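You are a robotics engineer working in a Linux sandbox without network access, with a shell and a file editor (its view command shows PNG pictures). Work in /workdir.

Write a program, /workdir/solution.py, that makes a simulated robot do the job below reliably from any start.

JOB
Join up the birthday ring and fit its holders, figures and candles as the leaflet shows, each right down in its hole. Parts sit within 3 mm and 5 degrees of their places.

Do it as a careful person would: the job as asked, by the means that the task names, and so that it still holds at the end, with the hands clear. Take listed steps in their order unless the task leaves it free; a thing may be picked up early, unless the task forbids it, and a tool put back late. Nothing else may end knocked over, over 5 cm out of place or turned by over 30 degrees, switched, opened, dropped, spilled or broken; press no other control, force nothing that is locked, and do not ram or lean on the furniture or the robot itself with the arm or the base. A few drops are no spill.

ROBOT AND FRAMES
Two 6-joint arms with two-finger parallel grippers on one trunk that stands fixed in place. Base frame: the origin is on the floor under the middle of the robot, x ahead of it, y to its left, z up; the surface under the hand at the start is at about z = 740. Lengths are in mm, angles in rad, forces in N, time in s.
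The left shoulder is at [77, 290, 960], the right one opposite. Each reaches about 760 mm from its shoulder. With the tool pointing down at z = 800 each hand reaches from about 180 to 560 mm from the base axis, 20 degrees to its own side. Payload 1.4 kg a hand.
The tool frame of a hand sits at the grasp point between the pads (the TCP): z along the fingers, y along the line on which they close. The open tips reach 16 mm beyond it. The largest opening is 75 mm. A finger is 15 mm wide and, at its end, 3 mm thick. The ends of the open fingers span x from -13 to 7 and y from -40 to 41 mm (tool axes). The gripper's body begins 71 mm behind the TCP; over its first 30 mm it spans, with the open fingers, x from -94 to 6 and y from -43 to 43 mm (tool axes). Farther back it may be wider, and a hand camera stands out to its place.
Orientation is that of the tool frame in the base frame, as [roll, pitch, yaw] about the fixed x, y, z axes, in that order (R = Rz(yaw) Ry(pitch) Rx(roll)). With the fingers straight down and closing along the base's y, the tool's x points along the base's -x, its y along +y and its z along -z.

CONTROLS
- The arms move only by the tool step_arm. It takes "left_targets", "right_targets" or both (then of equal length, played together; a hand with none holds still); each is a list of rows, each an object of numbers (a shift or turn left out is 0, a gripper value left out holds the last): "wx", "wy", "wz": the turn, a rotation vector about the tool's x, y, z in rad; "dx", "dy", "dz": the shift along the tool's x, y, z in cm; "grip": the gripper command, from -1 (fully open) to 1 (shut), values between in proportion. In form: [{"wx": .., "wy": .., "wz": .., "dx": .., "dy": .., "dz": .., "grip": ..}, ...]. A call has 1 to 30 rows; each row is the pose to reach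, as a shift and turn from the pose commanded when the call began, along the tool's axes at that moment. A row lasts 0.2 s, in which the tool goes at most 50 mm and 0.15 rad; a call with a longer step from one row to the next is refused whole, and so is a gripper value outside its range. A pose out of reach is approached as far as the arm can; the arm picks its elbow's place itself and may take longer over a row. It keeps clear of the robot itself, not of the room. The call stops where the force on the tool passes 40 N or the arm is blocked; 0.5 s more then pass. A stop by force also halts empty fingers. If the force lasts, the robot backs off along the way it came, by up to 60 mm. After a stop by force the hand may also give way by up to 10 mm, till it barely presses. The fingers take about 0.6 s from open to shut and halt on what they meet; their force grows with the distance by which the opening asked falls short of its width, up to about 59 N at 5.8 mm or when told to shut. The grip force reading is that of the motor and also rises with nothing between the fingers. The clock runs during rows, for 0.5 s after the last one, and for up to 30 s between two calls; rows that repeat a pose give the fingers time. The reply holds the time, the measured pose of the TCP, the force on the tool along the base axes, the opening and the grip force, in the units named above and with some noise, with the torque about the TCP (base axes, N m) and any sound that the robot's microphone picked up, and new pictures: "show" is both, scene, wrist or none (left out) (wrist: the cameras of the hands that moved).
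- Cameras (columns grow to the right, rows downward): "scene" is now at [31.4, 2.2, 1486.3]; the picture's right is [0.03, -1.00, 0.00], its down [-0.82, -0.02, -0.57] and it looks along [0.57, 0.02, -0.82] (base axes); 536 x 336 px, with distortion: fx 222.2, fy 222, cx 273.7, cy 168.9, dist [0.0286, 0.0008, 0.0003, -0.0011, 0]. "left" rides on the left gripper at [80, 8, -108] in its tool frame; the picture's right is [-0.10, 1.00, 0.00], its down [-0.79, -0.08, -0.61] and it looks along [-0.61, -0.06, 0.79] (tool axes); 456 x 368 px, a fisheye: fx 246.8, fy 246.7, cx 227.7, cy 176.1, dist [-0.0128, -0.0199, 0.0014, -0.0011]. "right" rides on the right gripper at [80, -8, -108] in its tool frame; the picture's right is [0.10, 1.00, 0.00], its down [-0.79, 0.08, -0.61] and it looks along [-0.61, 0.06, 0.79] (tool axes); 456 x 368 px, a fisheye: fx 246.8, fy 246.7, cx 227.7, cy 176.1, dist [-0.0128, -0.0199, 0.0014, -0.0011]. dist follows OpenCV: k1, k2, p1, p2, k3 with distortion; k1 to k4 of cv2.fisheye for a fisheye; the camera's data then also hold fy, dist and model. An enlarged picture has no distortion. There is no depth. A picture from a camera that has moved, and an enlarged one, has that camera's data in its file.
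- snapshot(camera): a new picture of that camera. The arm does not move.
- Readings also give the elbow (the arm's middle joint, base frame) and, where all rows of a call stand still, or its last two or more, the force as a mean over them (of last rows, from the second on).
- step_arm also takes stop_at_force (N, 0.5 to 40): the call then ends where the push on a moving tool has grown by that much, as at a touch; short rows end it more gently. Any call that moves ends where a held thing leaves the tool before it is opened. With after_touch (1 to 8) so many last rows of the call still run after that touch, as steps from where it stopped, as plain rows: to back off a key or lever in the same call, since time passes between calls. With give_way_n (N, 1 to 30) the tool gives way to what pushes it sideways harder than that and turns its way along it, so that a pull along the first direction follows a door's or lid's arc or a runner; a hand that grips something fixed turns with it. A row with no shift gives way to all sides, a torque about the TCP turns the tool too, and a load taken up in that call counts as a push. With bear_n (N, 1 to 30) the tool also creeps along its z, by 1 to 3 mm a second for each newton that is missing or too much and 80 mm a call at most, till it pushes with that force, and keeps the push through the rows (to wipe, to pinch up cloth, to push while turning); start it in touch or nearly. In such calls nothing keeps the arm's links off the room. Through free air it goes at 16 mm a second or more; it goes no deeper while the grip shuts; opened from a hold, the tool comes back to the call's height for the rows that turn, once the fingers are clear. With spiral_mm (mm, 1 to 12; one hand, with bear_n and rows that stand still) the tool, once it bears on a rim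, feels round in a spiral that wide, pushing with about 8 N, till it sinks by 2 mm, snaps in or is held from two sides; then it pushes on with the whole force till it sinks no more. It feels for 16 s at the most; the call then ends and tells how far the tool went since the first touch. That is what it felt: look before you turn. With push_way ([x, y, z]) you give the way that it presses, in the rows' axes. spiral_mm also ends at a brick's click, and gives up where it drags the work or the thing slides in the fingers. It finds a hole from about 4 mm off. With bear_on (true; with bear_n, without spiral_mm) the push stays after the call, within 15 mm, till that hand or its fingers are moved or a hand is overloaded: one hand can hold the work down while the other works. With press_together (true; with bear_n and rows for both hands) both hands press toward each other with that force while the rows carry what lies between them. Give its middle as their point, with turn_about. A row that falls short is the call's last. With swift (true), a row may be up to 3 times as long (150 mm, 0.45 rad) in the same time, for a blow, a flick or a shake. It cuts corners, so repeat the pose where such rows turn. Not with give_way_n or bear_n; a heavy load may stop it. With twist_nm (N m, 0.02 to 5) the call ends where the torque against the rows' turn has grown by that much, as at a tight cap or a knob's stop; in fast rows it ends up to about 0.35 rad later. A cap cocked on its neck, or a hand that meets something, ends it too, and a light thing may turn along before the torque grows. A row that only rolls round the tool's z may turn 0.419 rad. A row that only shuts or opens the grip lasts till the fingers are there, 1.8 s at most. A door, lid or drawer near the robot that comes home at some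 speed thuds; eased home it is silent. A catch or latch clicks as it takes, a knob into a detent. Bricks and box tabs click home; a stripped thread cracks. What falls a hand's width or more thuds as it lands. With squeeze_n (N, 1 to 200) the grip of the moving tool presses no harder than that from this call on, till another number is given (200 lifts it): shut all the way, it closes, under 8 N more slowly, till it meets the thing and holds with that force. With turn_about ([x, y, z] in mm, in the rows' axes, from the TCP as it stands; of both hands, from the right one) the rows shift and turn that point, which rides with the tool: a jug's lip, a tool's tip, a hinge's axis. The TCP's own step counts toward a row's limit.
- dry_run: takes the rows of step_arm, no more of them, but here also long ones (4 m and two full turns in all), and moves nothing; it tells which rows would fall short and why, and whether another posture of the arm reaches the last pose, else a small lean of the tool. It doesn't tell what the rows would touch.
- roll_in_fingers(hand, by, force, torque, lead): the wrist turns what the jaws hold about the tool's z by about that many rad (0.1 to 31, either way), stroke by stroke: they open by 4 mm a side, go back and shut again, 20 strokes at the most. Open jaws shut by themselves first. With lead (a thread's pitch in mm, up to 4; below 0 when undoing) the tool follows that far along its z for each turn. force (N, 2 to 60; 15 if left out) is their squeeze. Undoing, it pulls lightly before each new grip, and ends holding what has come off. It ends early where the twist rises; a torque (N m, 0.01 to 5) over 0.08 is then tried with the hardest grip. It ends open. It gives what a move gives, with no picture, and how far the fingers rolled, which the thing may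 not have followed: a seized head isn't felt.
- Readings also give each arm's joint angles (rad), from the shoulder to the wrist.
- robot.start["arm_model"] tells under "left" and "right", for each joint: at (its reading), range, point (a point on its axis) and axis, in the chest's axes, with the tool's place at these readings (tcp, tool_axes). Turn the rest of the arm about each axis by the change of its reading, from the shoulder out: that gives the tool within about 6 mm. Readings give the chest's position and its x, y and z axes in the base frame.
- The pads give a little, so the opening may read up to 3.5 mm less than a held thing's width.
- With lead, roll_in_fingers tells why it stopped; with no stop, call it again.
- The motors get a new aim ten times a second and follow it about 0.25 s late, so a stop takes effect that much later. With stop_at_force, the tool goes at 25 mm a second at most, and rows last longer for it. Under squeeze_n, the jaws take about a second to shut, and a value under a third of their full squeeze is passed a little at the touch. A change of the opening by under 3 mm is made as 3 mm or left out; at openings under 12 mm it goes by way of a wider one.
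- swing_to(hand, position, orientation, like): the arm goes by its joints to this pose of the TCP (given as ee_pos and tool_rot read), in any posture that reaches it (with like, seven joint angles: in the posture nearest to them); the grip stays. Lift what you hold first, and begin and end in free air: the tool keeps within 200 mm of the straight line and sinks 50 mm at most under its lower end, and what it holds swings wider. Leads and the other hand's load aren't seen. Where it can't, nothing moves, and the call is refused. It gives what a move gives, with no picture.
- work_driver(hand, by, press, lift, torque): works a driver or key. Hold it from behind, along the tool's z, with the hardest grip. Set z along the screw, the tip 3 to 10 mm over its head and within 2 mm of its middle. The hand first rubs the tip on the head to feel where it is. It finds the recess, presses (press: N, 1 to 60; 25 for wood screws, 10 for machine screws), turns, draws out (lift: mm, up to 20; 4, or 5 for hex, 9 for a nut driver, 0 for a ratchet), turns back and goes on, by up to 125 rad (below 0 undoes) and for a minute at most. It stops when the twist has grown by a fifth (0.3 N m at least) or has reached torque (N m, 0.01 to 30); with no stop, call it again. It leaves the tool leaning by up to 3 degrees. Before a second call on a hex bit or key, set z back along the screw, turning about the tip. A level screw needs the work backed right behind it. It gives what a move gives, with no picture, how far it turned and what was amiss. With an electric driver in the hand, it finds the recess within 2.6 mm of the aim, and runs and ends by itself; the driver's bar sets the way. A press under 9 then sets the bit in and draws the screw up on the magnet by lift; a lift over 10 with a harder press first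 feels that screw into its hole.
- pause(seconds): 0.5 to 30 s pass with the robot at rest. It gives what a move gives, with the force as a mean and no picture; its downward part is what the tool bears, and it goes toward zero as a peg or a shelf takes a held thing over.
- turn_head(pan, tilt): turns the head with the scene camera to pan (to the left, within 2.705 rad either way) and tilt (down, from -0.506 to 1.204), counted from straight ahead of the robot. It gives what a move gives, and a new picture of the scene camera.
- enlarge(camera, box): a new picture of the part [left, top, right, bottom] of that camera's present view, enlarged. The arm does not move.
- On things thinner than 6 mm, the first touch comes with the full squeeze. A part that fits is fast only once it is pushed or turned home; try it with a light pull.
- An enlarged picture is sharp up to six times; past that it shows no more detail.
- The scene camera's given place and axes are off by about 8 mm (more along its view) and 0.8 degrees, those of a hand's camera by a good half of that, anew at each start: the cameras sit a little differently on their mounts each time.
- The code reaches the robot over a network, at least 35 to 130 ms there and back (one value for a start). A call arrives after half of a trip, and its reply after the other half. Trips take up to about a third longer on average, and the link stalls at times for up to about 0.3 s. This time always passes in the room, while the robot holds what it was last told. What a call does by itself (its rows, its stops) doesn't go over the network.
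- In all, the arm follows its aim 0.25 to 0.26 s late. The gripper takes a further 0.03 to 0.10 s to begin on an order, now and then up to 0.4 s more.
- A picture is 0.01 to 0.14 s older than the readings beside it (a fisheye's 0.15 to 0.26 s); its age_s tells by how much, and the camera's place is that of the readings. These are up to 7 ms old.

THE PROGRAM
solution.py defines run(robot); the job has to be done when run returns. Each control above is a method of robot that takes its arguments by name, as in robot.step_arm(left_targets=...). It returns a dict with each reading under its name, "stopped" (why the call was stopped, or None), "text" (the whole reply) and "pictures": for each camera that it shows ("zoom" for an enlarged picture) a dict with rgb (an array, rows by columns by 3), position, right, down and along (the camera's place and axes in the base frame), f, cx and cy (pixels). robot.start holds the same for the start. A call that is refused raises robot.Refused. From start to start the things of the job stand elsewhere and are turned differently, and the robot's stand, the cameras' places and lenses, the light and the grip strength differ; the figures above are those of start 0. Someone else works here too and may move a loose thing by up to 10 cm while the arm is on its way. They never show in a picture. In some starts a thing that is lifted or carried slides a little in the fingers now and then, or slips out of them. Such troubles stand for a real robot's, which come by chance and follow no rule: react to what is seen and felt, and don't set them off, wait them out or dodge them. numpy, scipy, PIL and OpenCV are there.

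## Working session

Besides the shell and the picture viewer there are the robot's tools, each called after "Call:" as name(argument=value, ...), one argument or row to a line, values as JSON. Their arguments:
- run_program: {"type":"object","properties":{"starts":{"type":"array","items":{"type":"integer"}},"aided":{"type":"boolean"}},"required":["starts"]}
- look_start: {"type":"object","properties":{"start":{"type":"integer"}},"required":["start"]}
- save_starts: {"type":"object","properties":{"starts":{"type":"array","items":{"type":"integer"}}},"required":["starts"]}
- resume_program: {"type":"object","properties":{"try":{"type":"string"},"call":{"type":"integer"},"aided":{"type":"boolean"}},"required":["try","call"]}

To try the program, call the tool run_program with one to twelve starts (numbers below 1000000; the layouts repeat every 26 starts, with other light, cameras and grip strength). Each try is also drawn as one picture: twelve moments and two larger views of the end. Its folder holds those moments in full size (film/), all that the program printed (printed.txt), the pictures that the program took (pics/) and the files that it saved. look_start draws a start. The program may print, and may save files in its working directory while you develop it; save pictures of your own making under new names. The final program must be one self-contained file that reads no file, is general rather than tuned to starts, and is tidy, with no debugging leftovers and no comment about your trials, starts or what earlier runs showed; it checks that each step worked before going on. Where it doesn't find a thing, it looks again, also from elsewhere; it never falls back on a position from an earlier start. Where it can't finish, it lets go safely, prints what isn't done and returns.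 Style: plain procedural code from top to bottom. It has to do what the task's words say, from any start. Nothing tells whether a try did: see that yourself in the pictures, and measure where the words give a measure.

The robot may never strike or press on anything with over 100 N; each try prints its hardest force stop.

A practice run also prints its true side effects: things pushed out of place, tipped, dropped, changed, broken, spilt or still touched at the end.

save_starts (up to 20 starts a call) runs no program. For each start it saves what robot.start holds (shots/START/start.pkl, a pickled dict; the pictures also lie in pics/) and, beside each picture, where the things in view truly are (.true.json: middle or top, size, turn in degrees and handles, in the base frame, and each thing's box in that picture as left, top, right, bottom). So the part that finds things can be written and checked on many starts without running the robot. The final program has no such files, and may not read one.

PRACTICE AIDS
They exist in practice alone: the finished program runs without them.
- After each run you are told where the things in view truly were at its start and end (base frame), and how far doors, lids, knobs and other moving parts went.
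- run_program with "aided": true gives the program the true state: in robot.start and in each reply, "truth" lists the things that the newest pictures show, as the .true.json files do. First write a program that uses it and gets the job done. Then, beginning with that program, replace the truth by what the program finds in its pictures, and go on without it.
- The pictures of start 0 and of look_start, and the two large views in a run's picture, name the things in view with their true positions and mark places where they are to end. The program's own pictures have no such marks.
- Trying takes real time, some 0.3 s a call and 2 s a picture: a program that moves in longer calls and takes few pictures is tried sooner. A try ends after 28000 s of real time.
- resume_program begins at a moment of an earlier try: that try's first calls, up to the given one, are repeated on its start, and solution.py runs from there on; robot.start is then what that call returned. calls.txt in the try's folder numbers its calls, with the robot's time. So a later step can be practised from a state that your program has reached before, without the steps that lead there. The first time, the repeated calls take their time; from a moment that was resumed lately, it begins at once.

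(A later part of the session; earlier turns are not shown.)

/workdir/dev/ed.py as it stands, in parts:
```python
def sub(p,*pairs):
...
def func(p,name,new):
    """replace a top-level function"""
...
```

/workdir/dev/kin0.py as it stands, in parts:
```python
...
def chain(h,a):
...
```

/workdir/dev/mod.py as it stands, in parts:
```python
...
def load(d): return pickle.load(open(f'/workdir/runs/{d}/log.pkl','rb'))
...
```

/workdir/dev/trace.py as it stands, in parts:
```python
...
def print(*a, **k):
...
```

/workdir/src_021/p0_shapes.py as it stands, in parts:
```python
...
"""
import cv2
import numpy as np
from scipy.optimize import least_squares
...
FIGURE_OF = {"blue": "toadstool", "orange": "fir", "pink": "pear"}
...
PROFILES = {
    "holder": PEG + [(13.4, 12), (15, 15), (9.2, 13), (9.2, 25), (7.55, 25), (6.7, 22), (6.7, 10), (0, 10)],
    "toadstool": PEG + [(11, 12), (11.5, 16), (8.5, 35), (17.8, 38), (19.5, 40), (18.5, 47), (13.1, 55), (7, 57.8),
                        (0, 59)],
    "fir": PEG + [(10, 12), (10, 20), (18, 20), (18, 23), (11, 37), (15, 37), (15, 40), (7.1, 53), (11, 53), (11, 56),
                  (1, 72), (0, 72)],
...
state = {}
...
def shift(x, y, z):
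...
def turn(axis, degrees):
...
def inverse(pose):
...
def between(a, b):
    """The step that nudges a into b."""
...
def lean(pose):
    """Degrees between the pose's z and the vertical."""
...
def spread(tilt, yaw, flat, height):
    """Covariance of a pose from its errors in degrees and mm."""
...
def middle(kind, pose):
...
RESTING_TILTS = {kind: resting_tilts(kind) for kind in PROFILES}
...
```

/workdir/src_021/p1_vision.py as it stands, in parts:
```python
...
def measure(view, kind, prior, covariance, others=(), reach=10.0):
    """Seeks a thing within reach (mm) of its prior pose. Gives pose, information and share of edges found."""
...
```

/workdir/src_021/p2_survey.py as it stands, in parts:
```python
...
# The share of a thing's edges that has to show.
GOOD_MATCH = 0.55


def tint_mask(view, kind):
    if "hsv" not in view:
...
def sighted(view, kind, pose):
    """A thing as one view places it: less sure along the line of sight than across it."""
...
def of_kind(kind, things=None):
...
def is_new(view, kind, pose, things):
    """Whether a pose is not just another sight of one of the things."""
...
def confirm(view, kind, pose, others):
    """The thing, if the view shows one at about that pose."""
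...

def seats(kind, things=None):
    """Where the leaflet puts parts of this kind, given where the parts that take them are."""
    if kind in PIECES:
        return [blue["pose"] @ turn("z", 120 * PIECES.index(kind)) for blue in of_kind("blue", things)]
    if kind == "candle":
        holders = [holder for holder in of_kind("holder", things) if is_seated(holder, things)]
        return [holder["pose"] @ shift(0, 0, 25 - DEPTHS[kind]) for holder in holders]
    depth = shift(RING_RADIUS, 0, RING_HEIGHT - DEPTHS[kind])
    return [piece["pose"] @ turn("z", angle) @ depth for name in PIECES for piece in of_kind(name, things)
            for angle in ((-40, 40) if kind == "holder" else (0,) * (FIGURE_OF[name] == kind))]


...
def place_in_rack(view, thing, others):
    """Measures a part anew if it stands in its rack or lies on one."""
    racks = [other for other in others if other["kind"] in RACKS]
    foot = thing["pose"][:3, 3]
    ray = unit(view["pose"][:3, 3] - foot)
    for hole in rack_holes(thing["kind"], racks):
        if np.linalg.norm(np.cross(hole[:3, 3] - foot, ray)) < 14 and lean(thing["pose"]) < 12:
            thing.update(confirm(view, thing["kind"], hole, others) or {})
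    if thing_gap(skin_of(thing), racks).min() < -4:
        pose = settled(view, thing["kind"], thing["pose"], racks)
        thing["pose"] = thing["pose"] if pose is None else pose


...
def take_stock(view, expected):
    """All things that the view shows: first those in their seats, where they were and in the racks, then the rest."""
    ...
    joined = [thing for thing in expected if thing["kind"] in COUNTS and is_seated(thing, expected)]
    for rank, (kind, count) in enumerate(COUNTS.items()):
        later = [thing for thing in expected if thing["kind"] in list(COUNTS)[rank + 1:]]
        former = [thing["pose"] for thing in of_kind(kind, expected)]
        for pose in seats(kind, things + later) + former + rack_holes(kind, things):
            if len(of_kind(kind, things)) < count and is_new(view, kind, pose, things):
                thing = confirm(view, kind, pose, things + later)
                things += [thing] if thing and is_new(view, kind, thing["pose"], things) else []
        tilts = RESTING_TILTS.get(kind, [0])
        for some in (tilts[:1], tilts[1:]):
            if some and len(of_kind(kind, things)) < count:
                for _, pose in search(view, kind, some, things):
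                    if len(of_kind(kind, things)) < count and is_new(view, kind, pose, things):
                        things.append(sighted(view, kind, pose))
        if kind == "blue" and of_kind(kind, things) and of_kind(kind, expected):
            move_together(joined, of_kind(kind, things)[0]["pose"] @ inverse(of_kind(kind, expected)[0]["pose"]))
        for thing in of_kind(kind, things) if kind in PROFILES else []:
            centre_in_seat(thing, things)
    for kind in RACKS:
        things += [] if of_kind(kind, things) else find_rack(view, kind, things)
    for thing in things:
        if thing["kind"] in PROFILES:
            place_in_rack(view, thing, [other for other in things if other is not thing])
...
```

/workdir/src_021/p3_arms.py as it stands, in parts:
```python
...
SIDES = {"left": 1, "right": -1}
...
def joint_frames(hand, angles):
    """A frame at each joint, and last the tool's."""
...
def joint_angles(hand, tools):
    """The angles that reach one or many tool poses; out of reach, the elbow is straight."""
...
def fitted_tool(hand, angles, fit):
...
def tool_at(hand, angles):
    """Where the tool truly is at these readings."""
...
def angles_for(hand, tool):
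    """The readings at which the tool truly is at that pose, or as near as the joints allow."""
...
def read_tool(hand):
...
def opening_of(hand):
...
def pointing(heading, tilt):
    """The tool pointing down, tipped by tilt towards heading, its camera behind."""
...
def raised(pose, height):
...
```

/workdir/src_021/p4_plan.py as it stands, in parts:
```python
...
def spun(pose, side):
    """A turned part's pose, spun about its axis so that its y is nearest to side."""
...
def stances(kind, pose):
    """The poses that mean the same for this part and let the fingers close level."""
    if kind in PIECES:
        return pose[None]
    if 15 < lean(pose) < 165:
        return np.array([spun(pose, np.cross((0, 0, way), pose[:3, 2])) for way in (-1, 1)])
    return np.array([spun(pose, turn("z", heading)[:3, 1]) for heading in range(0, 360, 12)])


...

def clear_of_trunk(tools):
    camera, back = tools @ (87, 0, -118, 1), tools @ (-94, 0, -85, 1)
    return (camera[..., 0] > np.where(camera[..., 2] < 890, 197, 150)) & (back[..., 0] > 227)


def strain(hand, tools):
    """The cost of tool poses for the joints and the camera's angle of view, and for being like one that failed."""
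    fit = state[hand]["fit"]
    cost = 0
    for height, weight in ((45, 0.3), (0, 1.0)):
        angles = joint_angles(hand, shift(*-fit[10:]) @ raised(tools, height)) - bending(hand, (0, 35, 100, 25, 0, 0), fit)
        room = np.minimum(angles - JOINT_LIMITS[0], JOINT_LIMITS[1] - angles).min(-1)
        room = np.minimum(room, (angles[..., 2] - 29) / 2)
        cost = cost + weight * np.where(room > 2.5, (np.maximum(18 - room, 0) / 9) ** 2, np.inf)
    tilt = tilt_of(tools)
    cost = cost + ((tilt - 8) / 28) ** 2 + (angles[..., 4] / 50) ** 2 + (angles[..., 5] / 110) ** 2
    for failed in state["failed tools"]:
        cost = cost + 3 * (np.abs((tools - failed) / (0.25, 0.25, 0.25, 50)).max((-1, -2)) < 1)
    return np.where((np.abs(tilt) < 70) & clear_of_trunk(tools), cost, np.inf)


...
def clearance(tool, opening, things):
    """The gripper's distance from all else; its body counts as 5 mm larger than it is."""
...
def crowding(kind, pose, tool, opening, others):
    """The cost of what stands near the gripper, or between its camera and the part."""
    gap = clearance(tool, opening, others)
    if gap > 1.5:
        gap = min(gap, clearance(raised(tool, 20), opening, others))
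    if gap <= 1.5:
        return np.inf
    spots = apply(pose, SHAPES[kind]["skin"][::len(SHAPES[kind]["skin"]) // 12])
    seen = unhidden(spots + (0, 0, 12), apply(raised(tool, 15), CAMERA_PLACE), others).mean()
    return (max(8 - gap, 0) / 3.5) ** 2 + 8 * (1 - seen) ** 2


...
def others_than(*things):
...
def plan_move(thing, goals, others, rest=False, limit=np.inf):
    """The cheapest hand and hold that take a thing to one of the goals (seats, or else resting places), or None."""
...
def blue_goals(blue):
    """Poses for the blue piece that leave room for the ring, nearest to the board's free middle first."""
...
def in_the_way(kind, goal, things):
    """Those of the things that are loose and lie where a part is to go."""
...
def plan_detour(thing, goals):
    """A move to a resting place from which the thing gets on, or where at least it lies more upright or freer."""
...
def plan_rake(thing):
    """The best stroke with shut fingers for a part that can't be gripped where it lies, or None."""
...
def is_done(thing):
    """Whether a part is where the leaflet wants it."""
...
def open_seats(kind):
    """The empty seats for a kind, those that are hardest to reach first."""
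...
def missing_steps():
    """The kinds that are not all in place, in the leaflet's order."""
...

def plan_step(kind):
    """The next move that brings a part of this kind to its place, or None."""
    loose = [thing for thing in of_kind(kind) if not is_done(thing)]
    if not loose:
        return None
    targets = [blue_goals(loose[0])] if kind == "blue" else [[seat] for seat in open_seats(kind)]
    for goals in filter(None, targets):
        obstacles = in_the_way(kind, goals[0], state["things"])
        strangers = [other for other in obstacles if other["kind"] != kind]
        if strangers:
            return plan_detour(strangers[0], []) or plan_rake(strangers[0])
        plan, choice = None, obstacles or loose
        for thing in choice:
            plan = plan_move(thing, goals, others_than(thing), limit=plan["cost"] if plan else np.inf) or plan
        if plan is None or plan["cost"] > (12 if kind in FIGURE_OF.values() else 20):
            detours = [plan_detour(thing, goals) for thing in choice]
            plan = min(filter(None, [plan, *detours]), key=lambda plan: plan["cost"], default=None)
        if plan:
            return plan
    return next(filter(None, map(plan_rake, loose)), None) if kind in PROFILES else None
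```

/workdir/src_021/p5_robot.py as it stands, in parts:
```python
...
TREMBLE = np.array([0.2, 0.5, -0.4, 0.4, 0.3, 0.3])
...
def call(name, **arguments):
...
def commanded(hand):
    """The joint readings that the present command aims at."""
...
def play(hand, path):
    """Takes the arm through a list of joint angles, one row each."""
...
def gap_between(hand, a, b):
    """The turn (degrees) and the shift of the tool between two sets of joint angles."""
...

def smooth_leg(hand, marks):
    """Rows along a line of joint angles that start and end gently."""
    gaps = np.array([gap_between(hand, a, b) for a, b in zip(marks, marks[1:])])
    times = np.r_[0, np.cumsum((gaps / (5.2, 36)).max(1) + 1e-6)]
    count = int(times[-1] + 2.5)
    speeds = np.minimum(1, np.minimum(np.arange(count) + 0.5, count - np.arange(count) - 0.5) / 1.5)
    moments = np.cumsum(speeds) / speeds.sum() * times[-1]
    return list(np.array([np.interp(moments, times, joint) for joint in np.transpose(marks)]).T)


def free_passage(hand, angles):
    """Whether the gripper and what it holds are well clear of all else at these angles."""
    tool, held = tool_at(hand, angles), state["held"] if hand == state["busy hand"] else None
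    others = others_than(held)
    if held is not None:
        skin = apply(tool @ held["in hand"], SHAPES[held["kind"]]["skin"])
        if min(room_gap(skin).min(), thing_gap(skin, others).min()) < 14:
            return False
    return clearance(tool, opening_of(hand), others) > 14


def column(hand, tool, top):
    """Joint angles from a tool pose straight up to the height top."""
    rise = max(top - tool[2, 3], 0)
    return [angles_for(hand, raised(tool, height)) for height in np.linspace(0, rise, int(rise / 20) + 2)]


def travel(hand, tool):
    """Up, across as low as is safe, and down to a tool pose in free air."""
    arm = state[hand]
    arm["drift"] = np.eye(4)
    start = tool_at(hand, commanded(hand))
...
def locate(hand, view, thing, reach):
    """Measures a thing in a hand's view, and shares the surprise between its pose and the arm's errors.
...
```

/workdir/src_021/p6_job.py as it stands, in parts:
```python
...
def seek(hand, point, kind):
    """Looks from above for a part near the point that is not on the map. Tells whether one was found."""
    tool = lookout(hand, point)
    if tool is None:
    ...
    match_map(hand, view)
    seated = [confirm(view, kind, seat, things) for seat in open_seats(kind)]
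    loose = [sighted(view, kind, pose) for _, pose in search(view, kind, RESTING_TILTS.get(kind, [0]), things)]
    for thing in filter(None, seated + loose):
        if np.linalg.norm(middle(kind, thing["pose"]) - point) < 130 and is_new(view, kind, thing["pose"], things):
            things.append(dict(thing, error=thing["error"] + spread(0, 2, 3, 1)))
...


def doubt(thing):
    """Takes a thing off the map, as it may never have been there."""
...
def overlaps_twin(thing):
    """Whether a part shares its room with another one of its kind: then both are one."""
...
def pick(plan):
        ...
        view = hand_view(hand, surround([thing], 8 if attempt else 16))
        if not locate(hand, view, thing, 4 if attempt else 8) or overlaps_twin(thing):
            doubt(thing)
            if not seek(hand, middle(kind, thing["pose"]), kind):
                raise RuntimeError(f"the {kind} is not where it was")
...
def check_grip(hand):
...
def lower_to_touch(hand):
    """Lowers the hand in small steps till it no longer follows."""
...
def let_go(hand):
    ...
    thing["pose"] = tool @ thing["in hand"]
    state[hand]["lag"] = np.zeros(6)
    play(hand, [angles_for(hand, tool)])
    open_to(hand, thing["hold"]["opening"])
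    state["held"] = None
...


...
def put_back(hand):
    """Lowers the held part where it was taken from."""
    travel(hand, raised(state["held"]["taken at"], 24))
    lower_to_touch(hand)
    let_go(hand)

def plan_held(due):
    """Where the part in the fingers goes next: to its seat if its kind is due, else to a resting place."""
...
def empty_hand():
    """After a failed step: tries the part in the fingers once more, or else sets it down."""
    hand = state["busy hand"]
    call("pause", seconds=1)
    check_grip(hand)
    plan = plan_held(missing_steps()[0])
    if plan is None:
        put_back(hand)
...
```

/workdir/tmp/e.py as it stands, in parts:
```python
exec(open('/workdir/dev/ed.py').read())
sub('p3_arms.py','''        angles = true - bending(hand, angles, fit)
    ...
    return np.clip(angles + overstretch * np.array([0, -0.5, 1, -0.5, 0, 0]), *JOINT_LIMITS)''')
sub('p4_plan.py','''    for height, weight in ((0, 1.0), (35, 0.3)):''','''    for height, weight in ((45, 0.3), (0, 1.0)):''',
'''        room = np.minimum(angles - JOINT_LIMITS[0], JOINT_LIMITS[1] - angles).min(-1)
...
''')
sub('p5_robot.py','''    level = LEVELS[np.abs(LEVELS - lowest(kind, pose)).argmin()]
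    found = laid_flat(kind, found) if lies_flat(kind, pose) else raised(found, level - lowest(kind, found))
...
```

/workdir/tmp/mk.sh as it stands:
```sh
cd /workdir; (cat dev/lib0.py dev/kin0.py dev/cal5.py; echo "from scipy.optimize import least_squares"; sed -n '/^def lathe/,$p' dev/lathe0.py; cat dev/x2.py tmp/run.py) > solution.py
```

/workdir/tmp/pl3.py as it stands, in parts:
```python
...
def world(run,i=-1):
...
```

View /workdir/tmp/a.png

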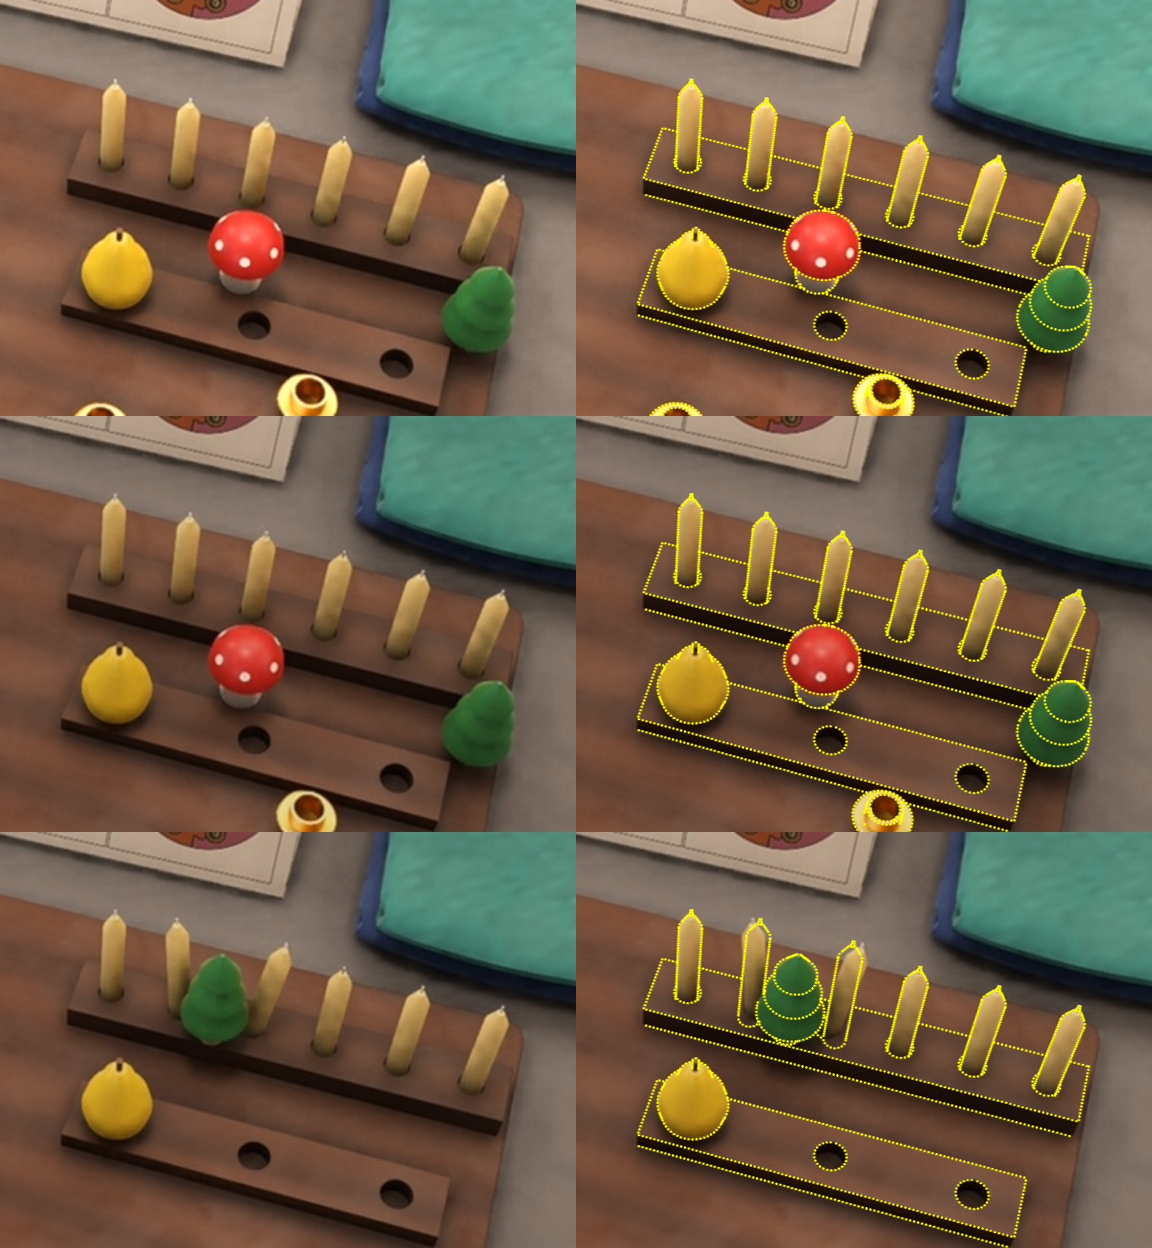

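```bash
cd /workdir && cat > tmp/e1.py <<'E'
exec(open('/workdir/dev/ed.py').read())
# --- moving
func('p5_robot.py','settle','''
def smooth_leg(hand, marks):
    """Rows along a line of joint angles that start and end gently."""
    gaps = np.array([gap_between(hand, a, b) for a, b in zip(marks, marks[1:])])
    times = np.r_[0, np.cumsum((gaps / (5.2, 36)).max(1) + 1e-6)]
    count = int(times[-1] + 2.5)
    speeds = np.minimum(1, np.minimum(np.arange(count) + 0.5, count - np.arange(count) - 0.5) / 1.5)
    moments = np.cumsum(speeds) / speeds.sum() * times[-1]
    return list(np.array([np.interp(moments, times, joint) for joint in np.transpose(marks)]).T)


def relax(hand):
    """Takes the command back to where the arm has got to, so that it no longer presses."""
    arm = state[hand]
    arm["lag"] = np.zeros(6)
    play(hand, smooth_leg(hand, np.linspace(commanded(hand), joint_angles(hand, read_tool(hand)), 8)))


def settle(hand, path, gain, tremble=TREMBLE):
    """Plays a path, trembles at its end, and learns by gain how far the arm rests from its command."""
    arm = state[hand]
    sizes = np.r_[np.full(len(path) - 1, 1.6), np.linspace(1.7, 0.4, 12), 0]
    rows = np.vstack([path, [path[-1]] * 12]) - arm["lag"]
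    play(hand, rows + np.outer(sizes * (-1) ** np.arange(len(rows)), tremble))
    miss = between(joint_frames(hand, path[-1])[-1], read_tool(hand))
    if gain and (np.linalg.norm(miss * (120, 120, 120, 1, 1, 1)) > 22 or miss[5] > 8):
        state["failed tools"].append(tool_at(hand, path[-1]))
        relax(hand)
        raise RuntimeError(f"the {hand} arm was held up")
    arm["lag"] = np.clip(arm["lag"] + gain * (joint_angles(hand, read_tool(hand)) - path[-1]), -1.5, 1.5)
''')
s=open('/workdir/src/p5_robot.py').read()
i=s.rindex('def smooth_leg');j=s.index('def free_passage');open('/workdir/src/p5_robot.py','w').write(s[:i]+s[j:])
sub('p5_robot.py','''    return clearance(tool, opening_of(hand), others) > 14
''','''    return clear_of_trunk(joint_frames(hand, angles)[-1]) and clearance(tool, opening_of(hand), others) > 14
''')
sub('p4_plan.py','''def clear_of_trunk(tools):
''','''def clear_of_trunk(tools):
    """Whether the robot lets its gripper come so near to its trunk; the poses are as it reads them."""
''',
'''    return np.where((np.abs(tilt) < 70) & clear_of_trunk(tools), cost, np.inf)
''','''    near = joint_angles(hand, shift(330, 60 * SIDES[hand], 790) @ pointing(0, 0))
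    as_read = joint_frames(hand, near)[-1] @ inverse(fitted_tool(hand, near, fit)) @ tools
    return np.where((np.abs(tilt) < 70) & clear_of_trunk(as_read), cost, np.inf)
''',
'''    """The poses that mean the same for this part and let the fingers close level."""
''','''    """The poses that mean the same for this part and let the fingers close level, or on a candle nearly so."""
''',
'''        return np.array([spun(pose, np.cross((0, 0, way), pose[:3, 2])) for way in (-1, 1)])
''','''        rolls = (0, 180, -22, 22, 158, 202) if kind == "candle" else (0, 180)
        return np.array([spun(pose, np.cross((0, 0, 1), pose[:3, 2])) @ turn("z", roll) for roll in rolls])
''',
'''    return (max(8 - gap, 0) / 3.5) ** 2 + 8 * (1 - seen) ** 2
''','''    return (max(8 - gap, 0) / 3.5) ** 2 + 8 * (1 - seen) ** 2 + 20 * (seen < 0.3)
''')
func('p4_plan.py','plan_step','''
def plan_fitting(things, goals):
    """The best move that brings one of the things to one of the goals, or on its way there; or None."""
    plan = None
    for thing in things:
        plan = plan_move(thing, goals, others_than(thing), limit=plan["cost"] if plan else np.inf) or plan
    if plan is None or plan["cost"] > (12 if plan["thing"]["kind"] in FIGURE_OF.values() else 20):
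        detours = [plan_detour(thing, goals) for thing in things]
        plan = min(filter(None, [plan, *detours]), key=lambda plan: plan["cost"], default=None)
    return plan


def plan_step(kind):
    """The next move that brings a part of this kind to its place, or None. What lies by the ring goes first."""
    loose = [thing for thing in of_kind(kind) if not is_done(thing)]
    if not loose:
        return None
    centre = of_kind("blue")[0]["pose"][:3, 3]
    fallen = [thing for thing in loose if np.linalg.norm(middle(kind, thing["pose"]) - centre) < 140]
    targets = [blue_goals(loose[0])] if kind == "blue" else [[seat] for seat in open_seats(kind)]
    for choice in ([fallen, loose] if 0 < len(fallen) < len(loose) else [loose]):
        for goals in filter(None, targets):
            obstacles = in_the_way(kind, goals[0], state["things"])
            strangers = [other for other in obstacles if other["kind"] != kind]
            if strangers:
                return plan_detour(strangers[0], []) or plan_rake(strangers[0])
            plan = plan_fitting(obstacles or choice, goals)
            if plan:
                return plan
    return next(filter(None, map(plan_rake, loose)), None) if kind in PROFILES else None
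''')
sub('p6_job.py','''    state[hand]["lag"] = np.zeros(6)
    play(hand, [angles_for(hand, tool)])
''','''    relax(hand)
''',
'''        if not locate(hand, view, thing, 4 if attempt else 8) or overlaps_twin(thing):
            doubt(thing)
''','''        turn_right_way(view, thing, others_than(thing))
        if not locate(hand, view, thing, 4 if attempt else 8) or overlaps_twin(thing):
            state["failed tools"].append(tool)
            doubt(thing)
''',
'''    """Lowers the held part where it was taken from."""
    travel(hand, raised(state["held"]["taken at"], 24))
    lower_to_touch(hand)
''','''    """Lowers the held part where it was taken from, or as near to there as the hand gets."""
    try:
        travel(hand, raised(state["held"]["taken at"], 24))
    except RuntimeError as trouble:
        print(f"While putting back: {trouble}")
    lower_to_touch(hand)
''',
'''    """After a failed step: tries the part in the fingers once more, or else sets it down."""
    hand = state["busy hand"]
    call("pause", seconds=1)
    check_grip(hand)
    plan = plan_held(missing_steps()[0])
''','''    """After a failed step: tries the part in the fingers once more, or else sets it down."""
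    hand = state["busy hand"]
    relax(hand)
    check_grip(hand)
    plan = plan_held(missing_steps()[0]) if state["held"].get("tries", 0) < 4 else None
''')
# --- survey
sub('p2_survey.py','''GOOD_MATCH = 0.55
''','''GOOD_MATCH = 0.55
# Tilts at which a turned part is also sought: cocked in a hole, or leaning on something.
LEANING_TILTS = [22, 45]
''',
'''def seats(kind, things=None):
''','''def turn_right_way(view, thing, others):
    """A lying candle looks much the same both ways round; this keeps the way that fits the view better."""
    if thing["kind"] == "candle" and lean(thing["pose"]) > 30:
        poses = thing["pose"], thing["pose"] @ shift(0, 0, 81) @ turn("x", 180)
        found = [measure(view, "candle", pose, spread(6, 6, 5, 3), others, 12)[2] for pose in poses]
        thing["pose"] = poses[int(found[1] > found[0] + 0.02)]


def sightings(view, kind, things):
    """Yields the parts that a search finds beside the things: those that plainly stand, then the best of the rest."""
    results = search(view, kind, [0], things)
    for score, pose in results:
        if score > 0.85 and is_new(view, kind, pose, things):
            yield sighted(view, kind, pose)
    if kind in PROFILES:
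        results = search(view, kind, [0], things) + search(view, kind, RESTING_TILTS[kind][1:], things)
        results += [(score - 0.1, pose) for score, pose in search(view, kind, LEANING_TILTS, things)]
    for score, pose in sorted(results, key=lambda result: -result[0]):
        if score > GOOD_MATCH and is_new(view, kind, pose, things):
            thing = sighted(view, kind, pose)
            turn_right_way(view, thing, things)
            yield thing


def seats(kind, things=None):
''',
'''        tilts = RESTING_TILTS.get(kind, [0])
        for some in (tilts[:1], tilts[1:]):
            if some and len(of_kind(kind, things)) < count:
                for _, pose in search(view, kind, some, things):
                    if len(of_kind(kind, things)) < count and is_new(view, kind, pose, things):
                        things.append(sighted(view, kind, pose))
''','''        for thing in islice(sightings(view, kind, things), count - len(of_kind(kind, things))):
            things.append(thing)
''',
'''            thing.update(confirm(view, thing["kind"], hole, others) or {})
''','''            thing.update(confirm(view, thing["kind"], hole, others) or {"pose": hole})
''')
sub('p0_shapes.py','import cv2\n','from itertools import islice\n\nimport cv2\n')
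sub('p6_job.py','''    seated = [confirm(view, kind, seat, things) for seat in open_seats(kind)]
    loose = [sighted(view, kind, pose) for _, pose in search(view, kind, RESTING_TILTS.get(kind, [0]), things)]
    for thing in filter(None, seated + loose):
''','''    seated = [confirm(view, kind, seat, things) for seat in open_seats(kind)]
    for thing in chain(filter(None, seated), sightings(view, kind, things)):
''')
sub('p0_shapes.py','import islice','import chain, islice')
E
python3 tmp/e1.py; cat > tmp/sv4.py <<'E'
# sv4.py RUN..: redo later surveys; print what the searches yield and the loose parts
exec(open('/workdir/tmp/pl3.py').read().split("if __name__")[0])
cv2.setNumThreads(1);_s=search
def search(view,kind,tilts,known):
    r=_s(view,kind,tilts,known);sel=list(known);o=[]
    for q,p in r:
        if is_new(view,kind,p,sel): o.append('%d@%d'%(100*q,lean(p)));sel.append(dict(kind=kind,pose=p))
    if R1: Q.append(kind[:3]+('S' if not tilts[0] else 'N' if tilts[0]==22 else 'L')+':'+'/'.join(o[:2]))
    return r
for run in sys.argv[1:]:
    V=pickle.load(open(f'/workdir/runs/{run}/trace.pkl','rb'))[1];n=sum(v['tag']=='head' for v in V)
    for i in range(1,min(n,7)):
        H=world(run,i);j=[k for k,v in enumerate(V) if v['tag']=='head'][i];exp=[dict(t) for t in V[j-1]['things']];Q=[];old=state['things'];t0=time.time()
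        state['things']=exp;R1=True;T=take_stock(H,exp);R1=False;state['things']=T=take_stock(H,T)
        d=lambda t:'%s(%d,%d,%d/%d)'%(t['kind'][:3],*middle(t['kind'],t['pose']),lean(t['pose']))
        same=lambda t,o:t['kind']==o['kind'] and np.linalg.norm(t['pose'][:3,3]-o['pose'][:3,3])<6
        if Q or len(T)!=20: print(run[9:],i,len(T),' '.join(Q),'| new',*[d(t) for t in T if not any(same(t,o) for o in old)],'| old',*[d(t) for t in old if not any(same(t,o) for o in T)],'%.0fs'%(time.time()-t0),flush=True)
E
export OMP_NUM_THREADS=1 OPENBLAS_NUM_THREADS=1; (timeout 560 python3 tmp/sv4.py 021_start{38,39,43,44,45} > tmp/o1.txt 2>&1 &); timeout 560 python3 tmp/sv4.py 021_start{47,58,62,63}; cat tmp/o1.txt
```

```text
47 2 20 holS: holS: holL:71@65 holN: | new | old 23s
47 3 20 toaS: toaS: toaL:99@115 toaN:72@48 | new | old 14s
47 5 20 canS: canS: canL:112@89 canN:92@21/84@52 | new | old 19s
58 2 20 firS:86@0 | new | old 7s
58 3 20 canS: canS: canL:69@82 canN:90@40/78@22 | new can(447,274,804/37) | old can(465,292,765/98) 20s
58 4 20 canS: canS: canL:69@84 canN:94@54/77@19 | new can(536,253,771/116) | old can(252,293,810/0) 17s
58 5 20 canS: canS: canL:82@85 canN:91@47/78@21 | new can(547,256,754/87) | old can(552,259,748/87) 18s
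62 2 20 firS:88@0 | new | old 7s
62 3 20 canS:98@0 | new | old 5s
63 2 19 peaS: peaS: peaL: peaN: | new | old 31s
63 3 20 peaS:65@1 peaS:65@1 peaL:108@74 peaN:86@66 | new pea(324,16,780/74) | old pea(330,11,781/0) 18s
63 4 20 canS: canS: canL:105@91 canN:102@29 | new | old 21s
38 1 20 holS: holS: holL: holN:76@33 | new hol(422,100,776/33) | old 26s
39 1 20 pinS:87@0 | new | old 13s
39 2 20 holS:90@0 | new | old 8s
39 3 20 toaS: toaS: toaL:84@72 toaN:86@46 | new | old 14s
43 1 20 oraS:88@11 | new | old 9s
43 2 20 holS:99@1 | new | old 6s
43 3 20 peaS:58@1 peaS:58@1 peaL:107@109 peaN:69@23 | new | old 15s
44 1 20 holS:58@1 holS:58@1 holL: holN:58@25 | new | old 33s
44 2 19 peaS: peaS: peaL: peaN: | new | old 21s
44 3 20 peaS:63@2 peaS:63@2 peaL:110@110 peaN:93@25 | new pea(248,160,761/110) | old pea(239,156,781/0) 16s
44 4 20 peaS:66@1 peaS:66@1 peaL:108@76 peaN:74@51 | new pea(321,29,779/76) | old pea(328,31,781/0) 16s
45 1 20 holS:104@0 | new | old 6s
45 2 20 firS: firS: firL:100@99 firN:72@50 | new | old 8s
```

```bash
cd /workdir; wc -l src/*.py; cat mk.sh
```

```text
   272 src/p0_shapes.py
   257 src/p1_vision.py
   390 src/p2_survey.py
    99 src/p3_arms.py
   353 src/p4_plan.py
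   362 src/p5_robot.py
   422 src/p6_job.py
  2155 total
#!/bin/bash
# mk.sh dev [extra.py] | mk.sh final
cd /workdir
if [ "$1" = final ]; then cat src/p*.py > solution.py; else cat src/p*.py dev/trace.py $2 > solution.py; fi
python3 -c "import ast;ast.parse(open('solution.py').read())" && wc -l solution.py
```

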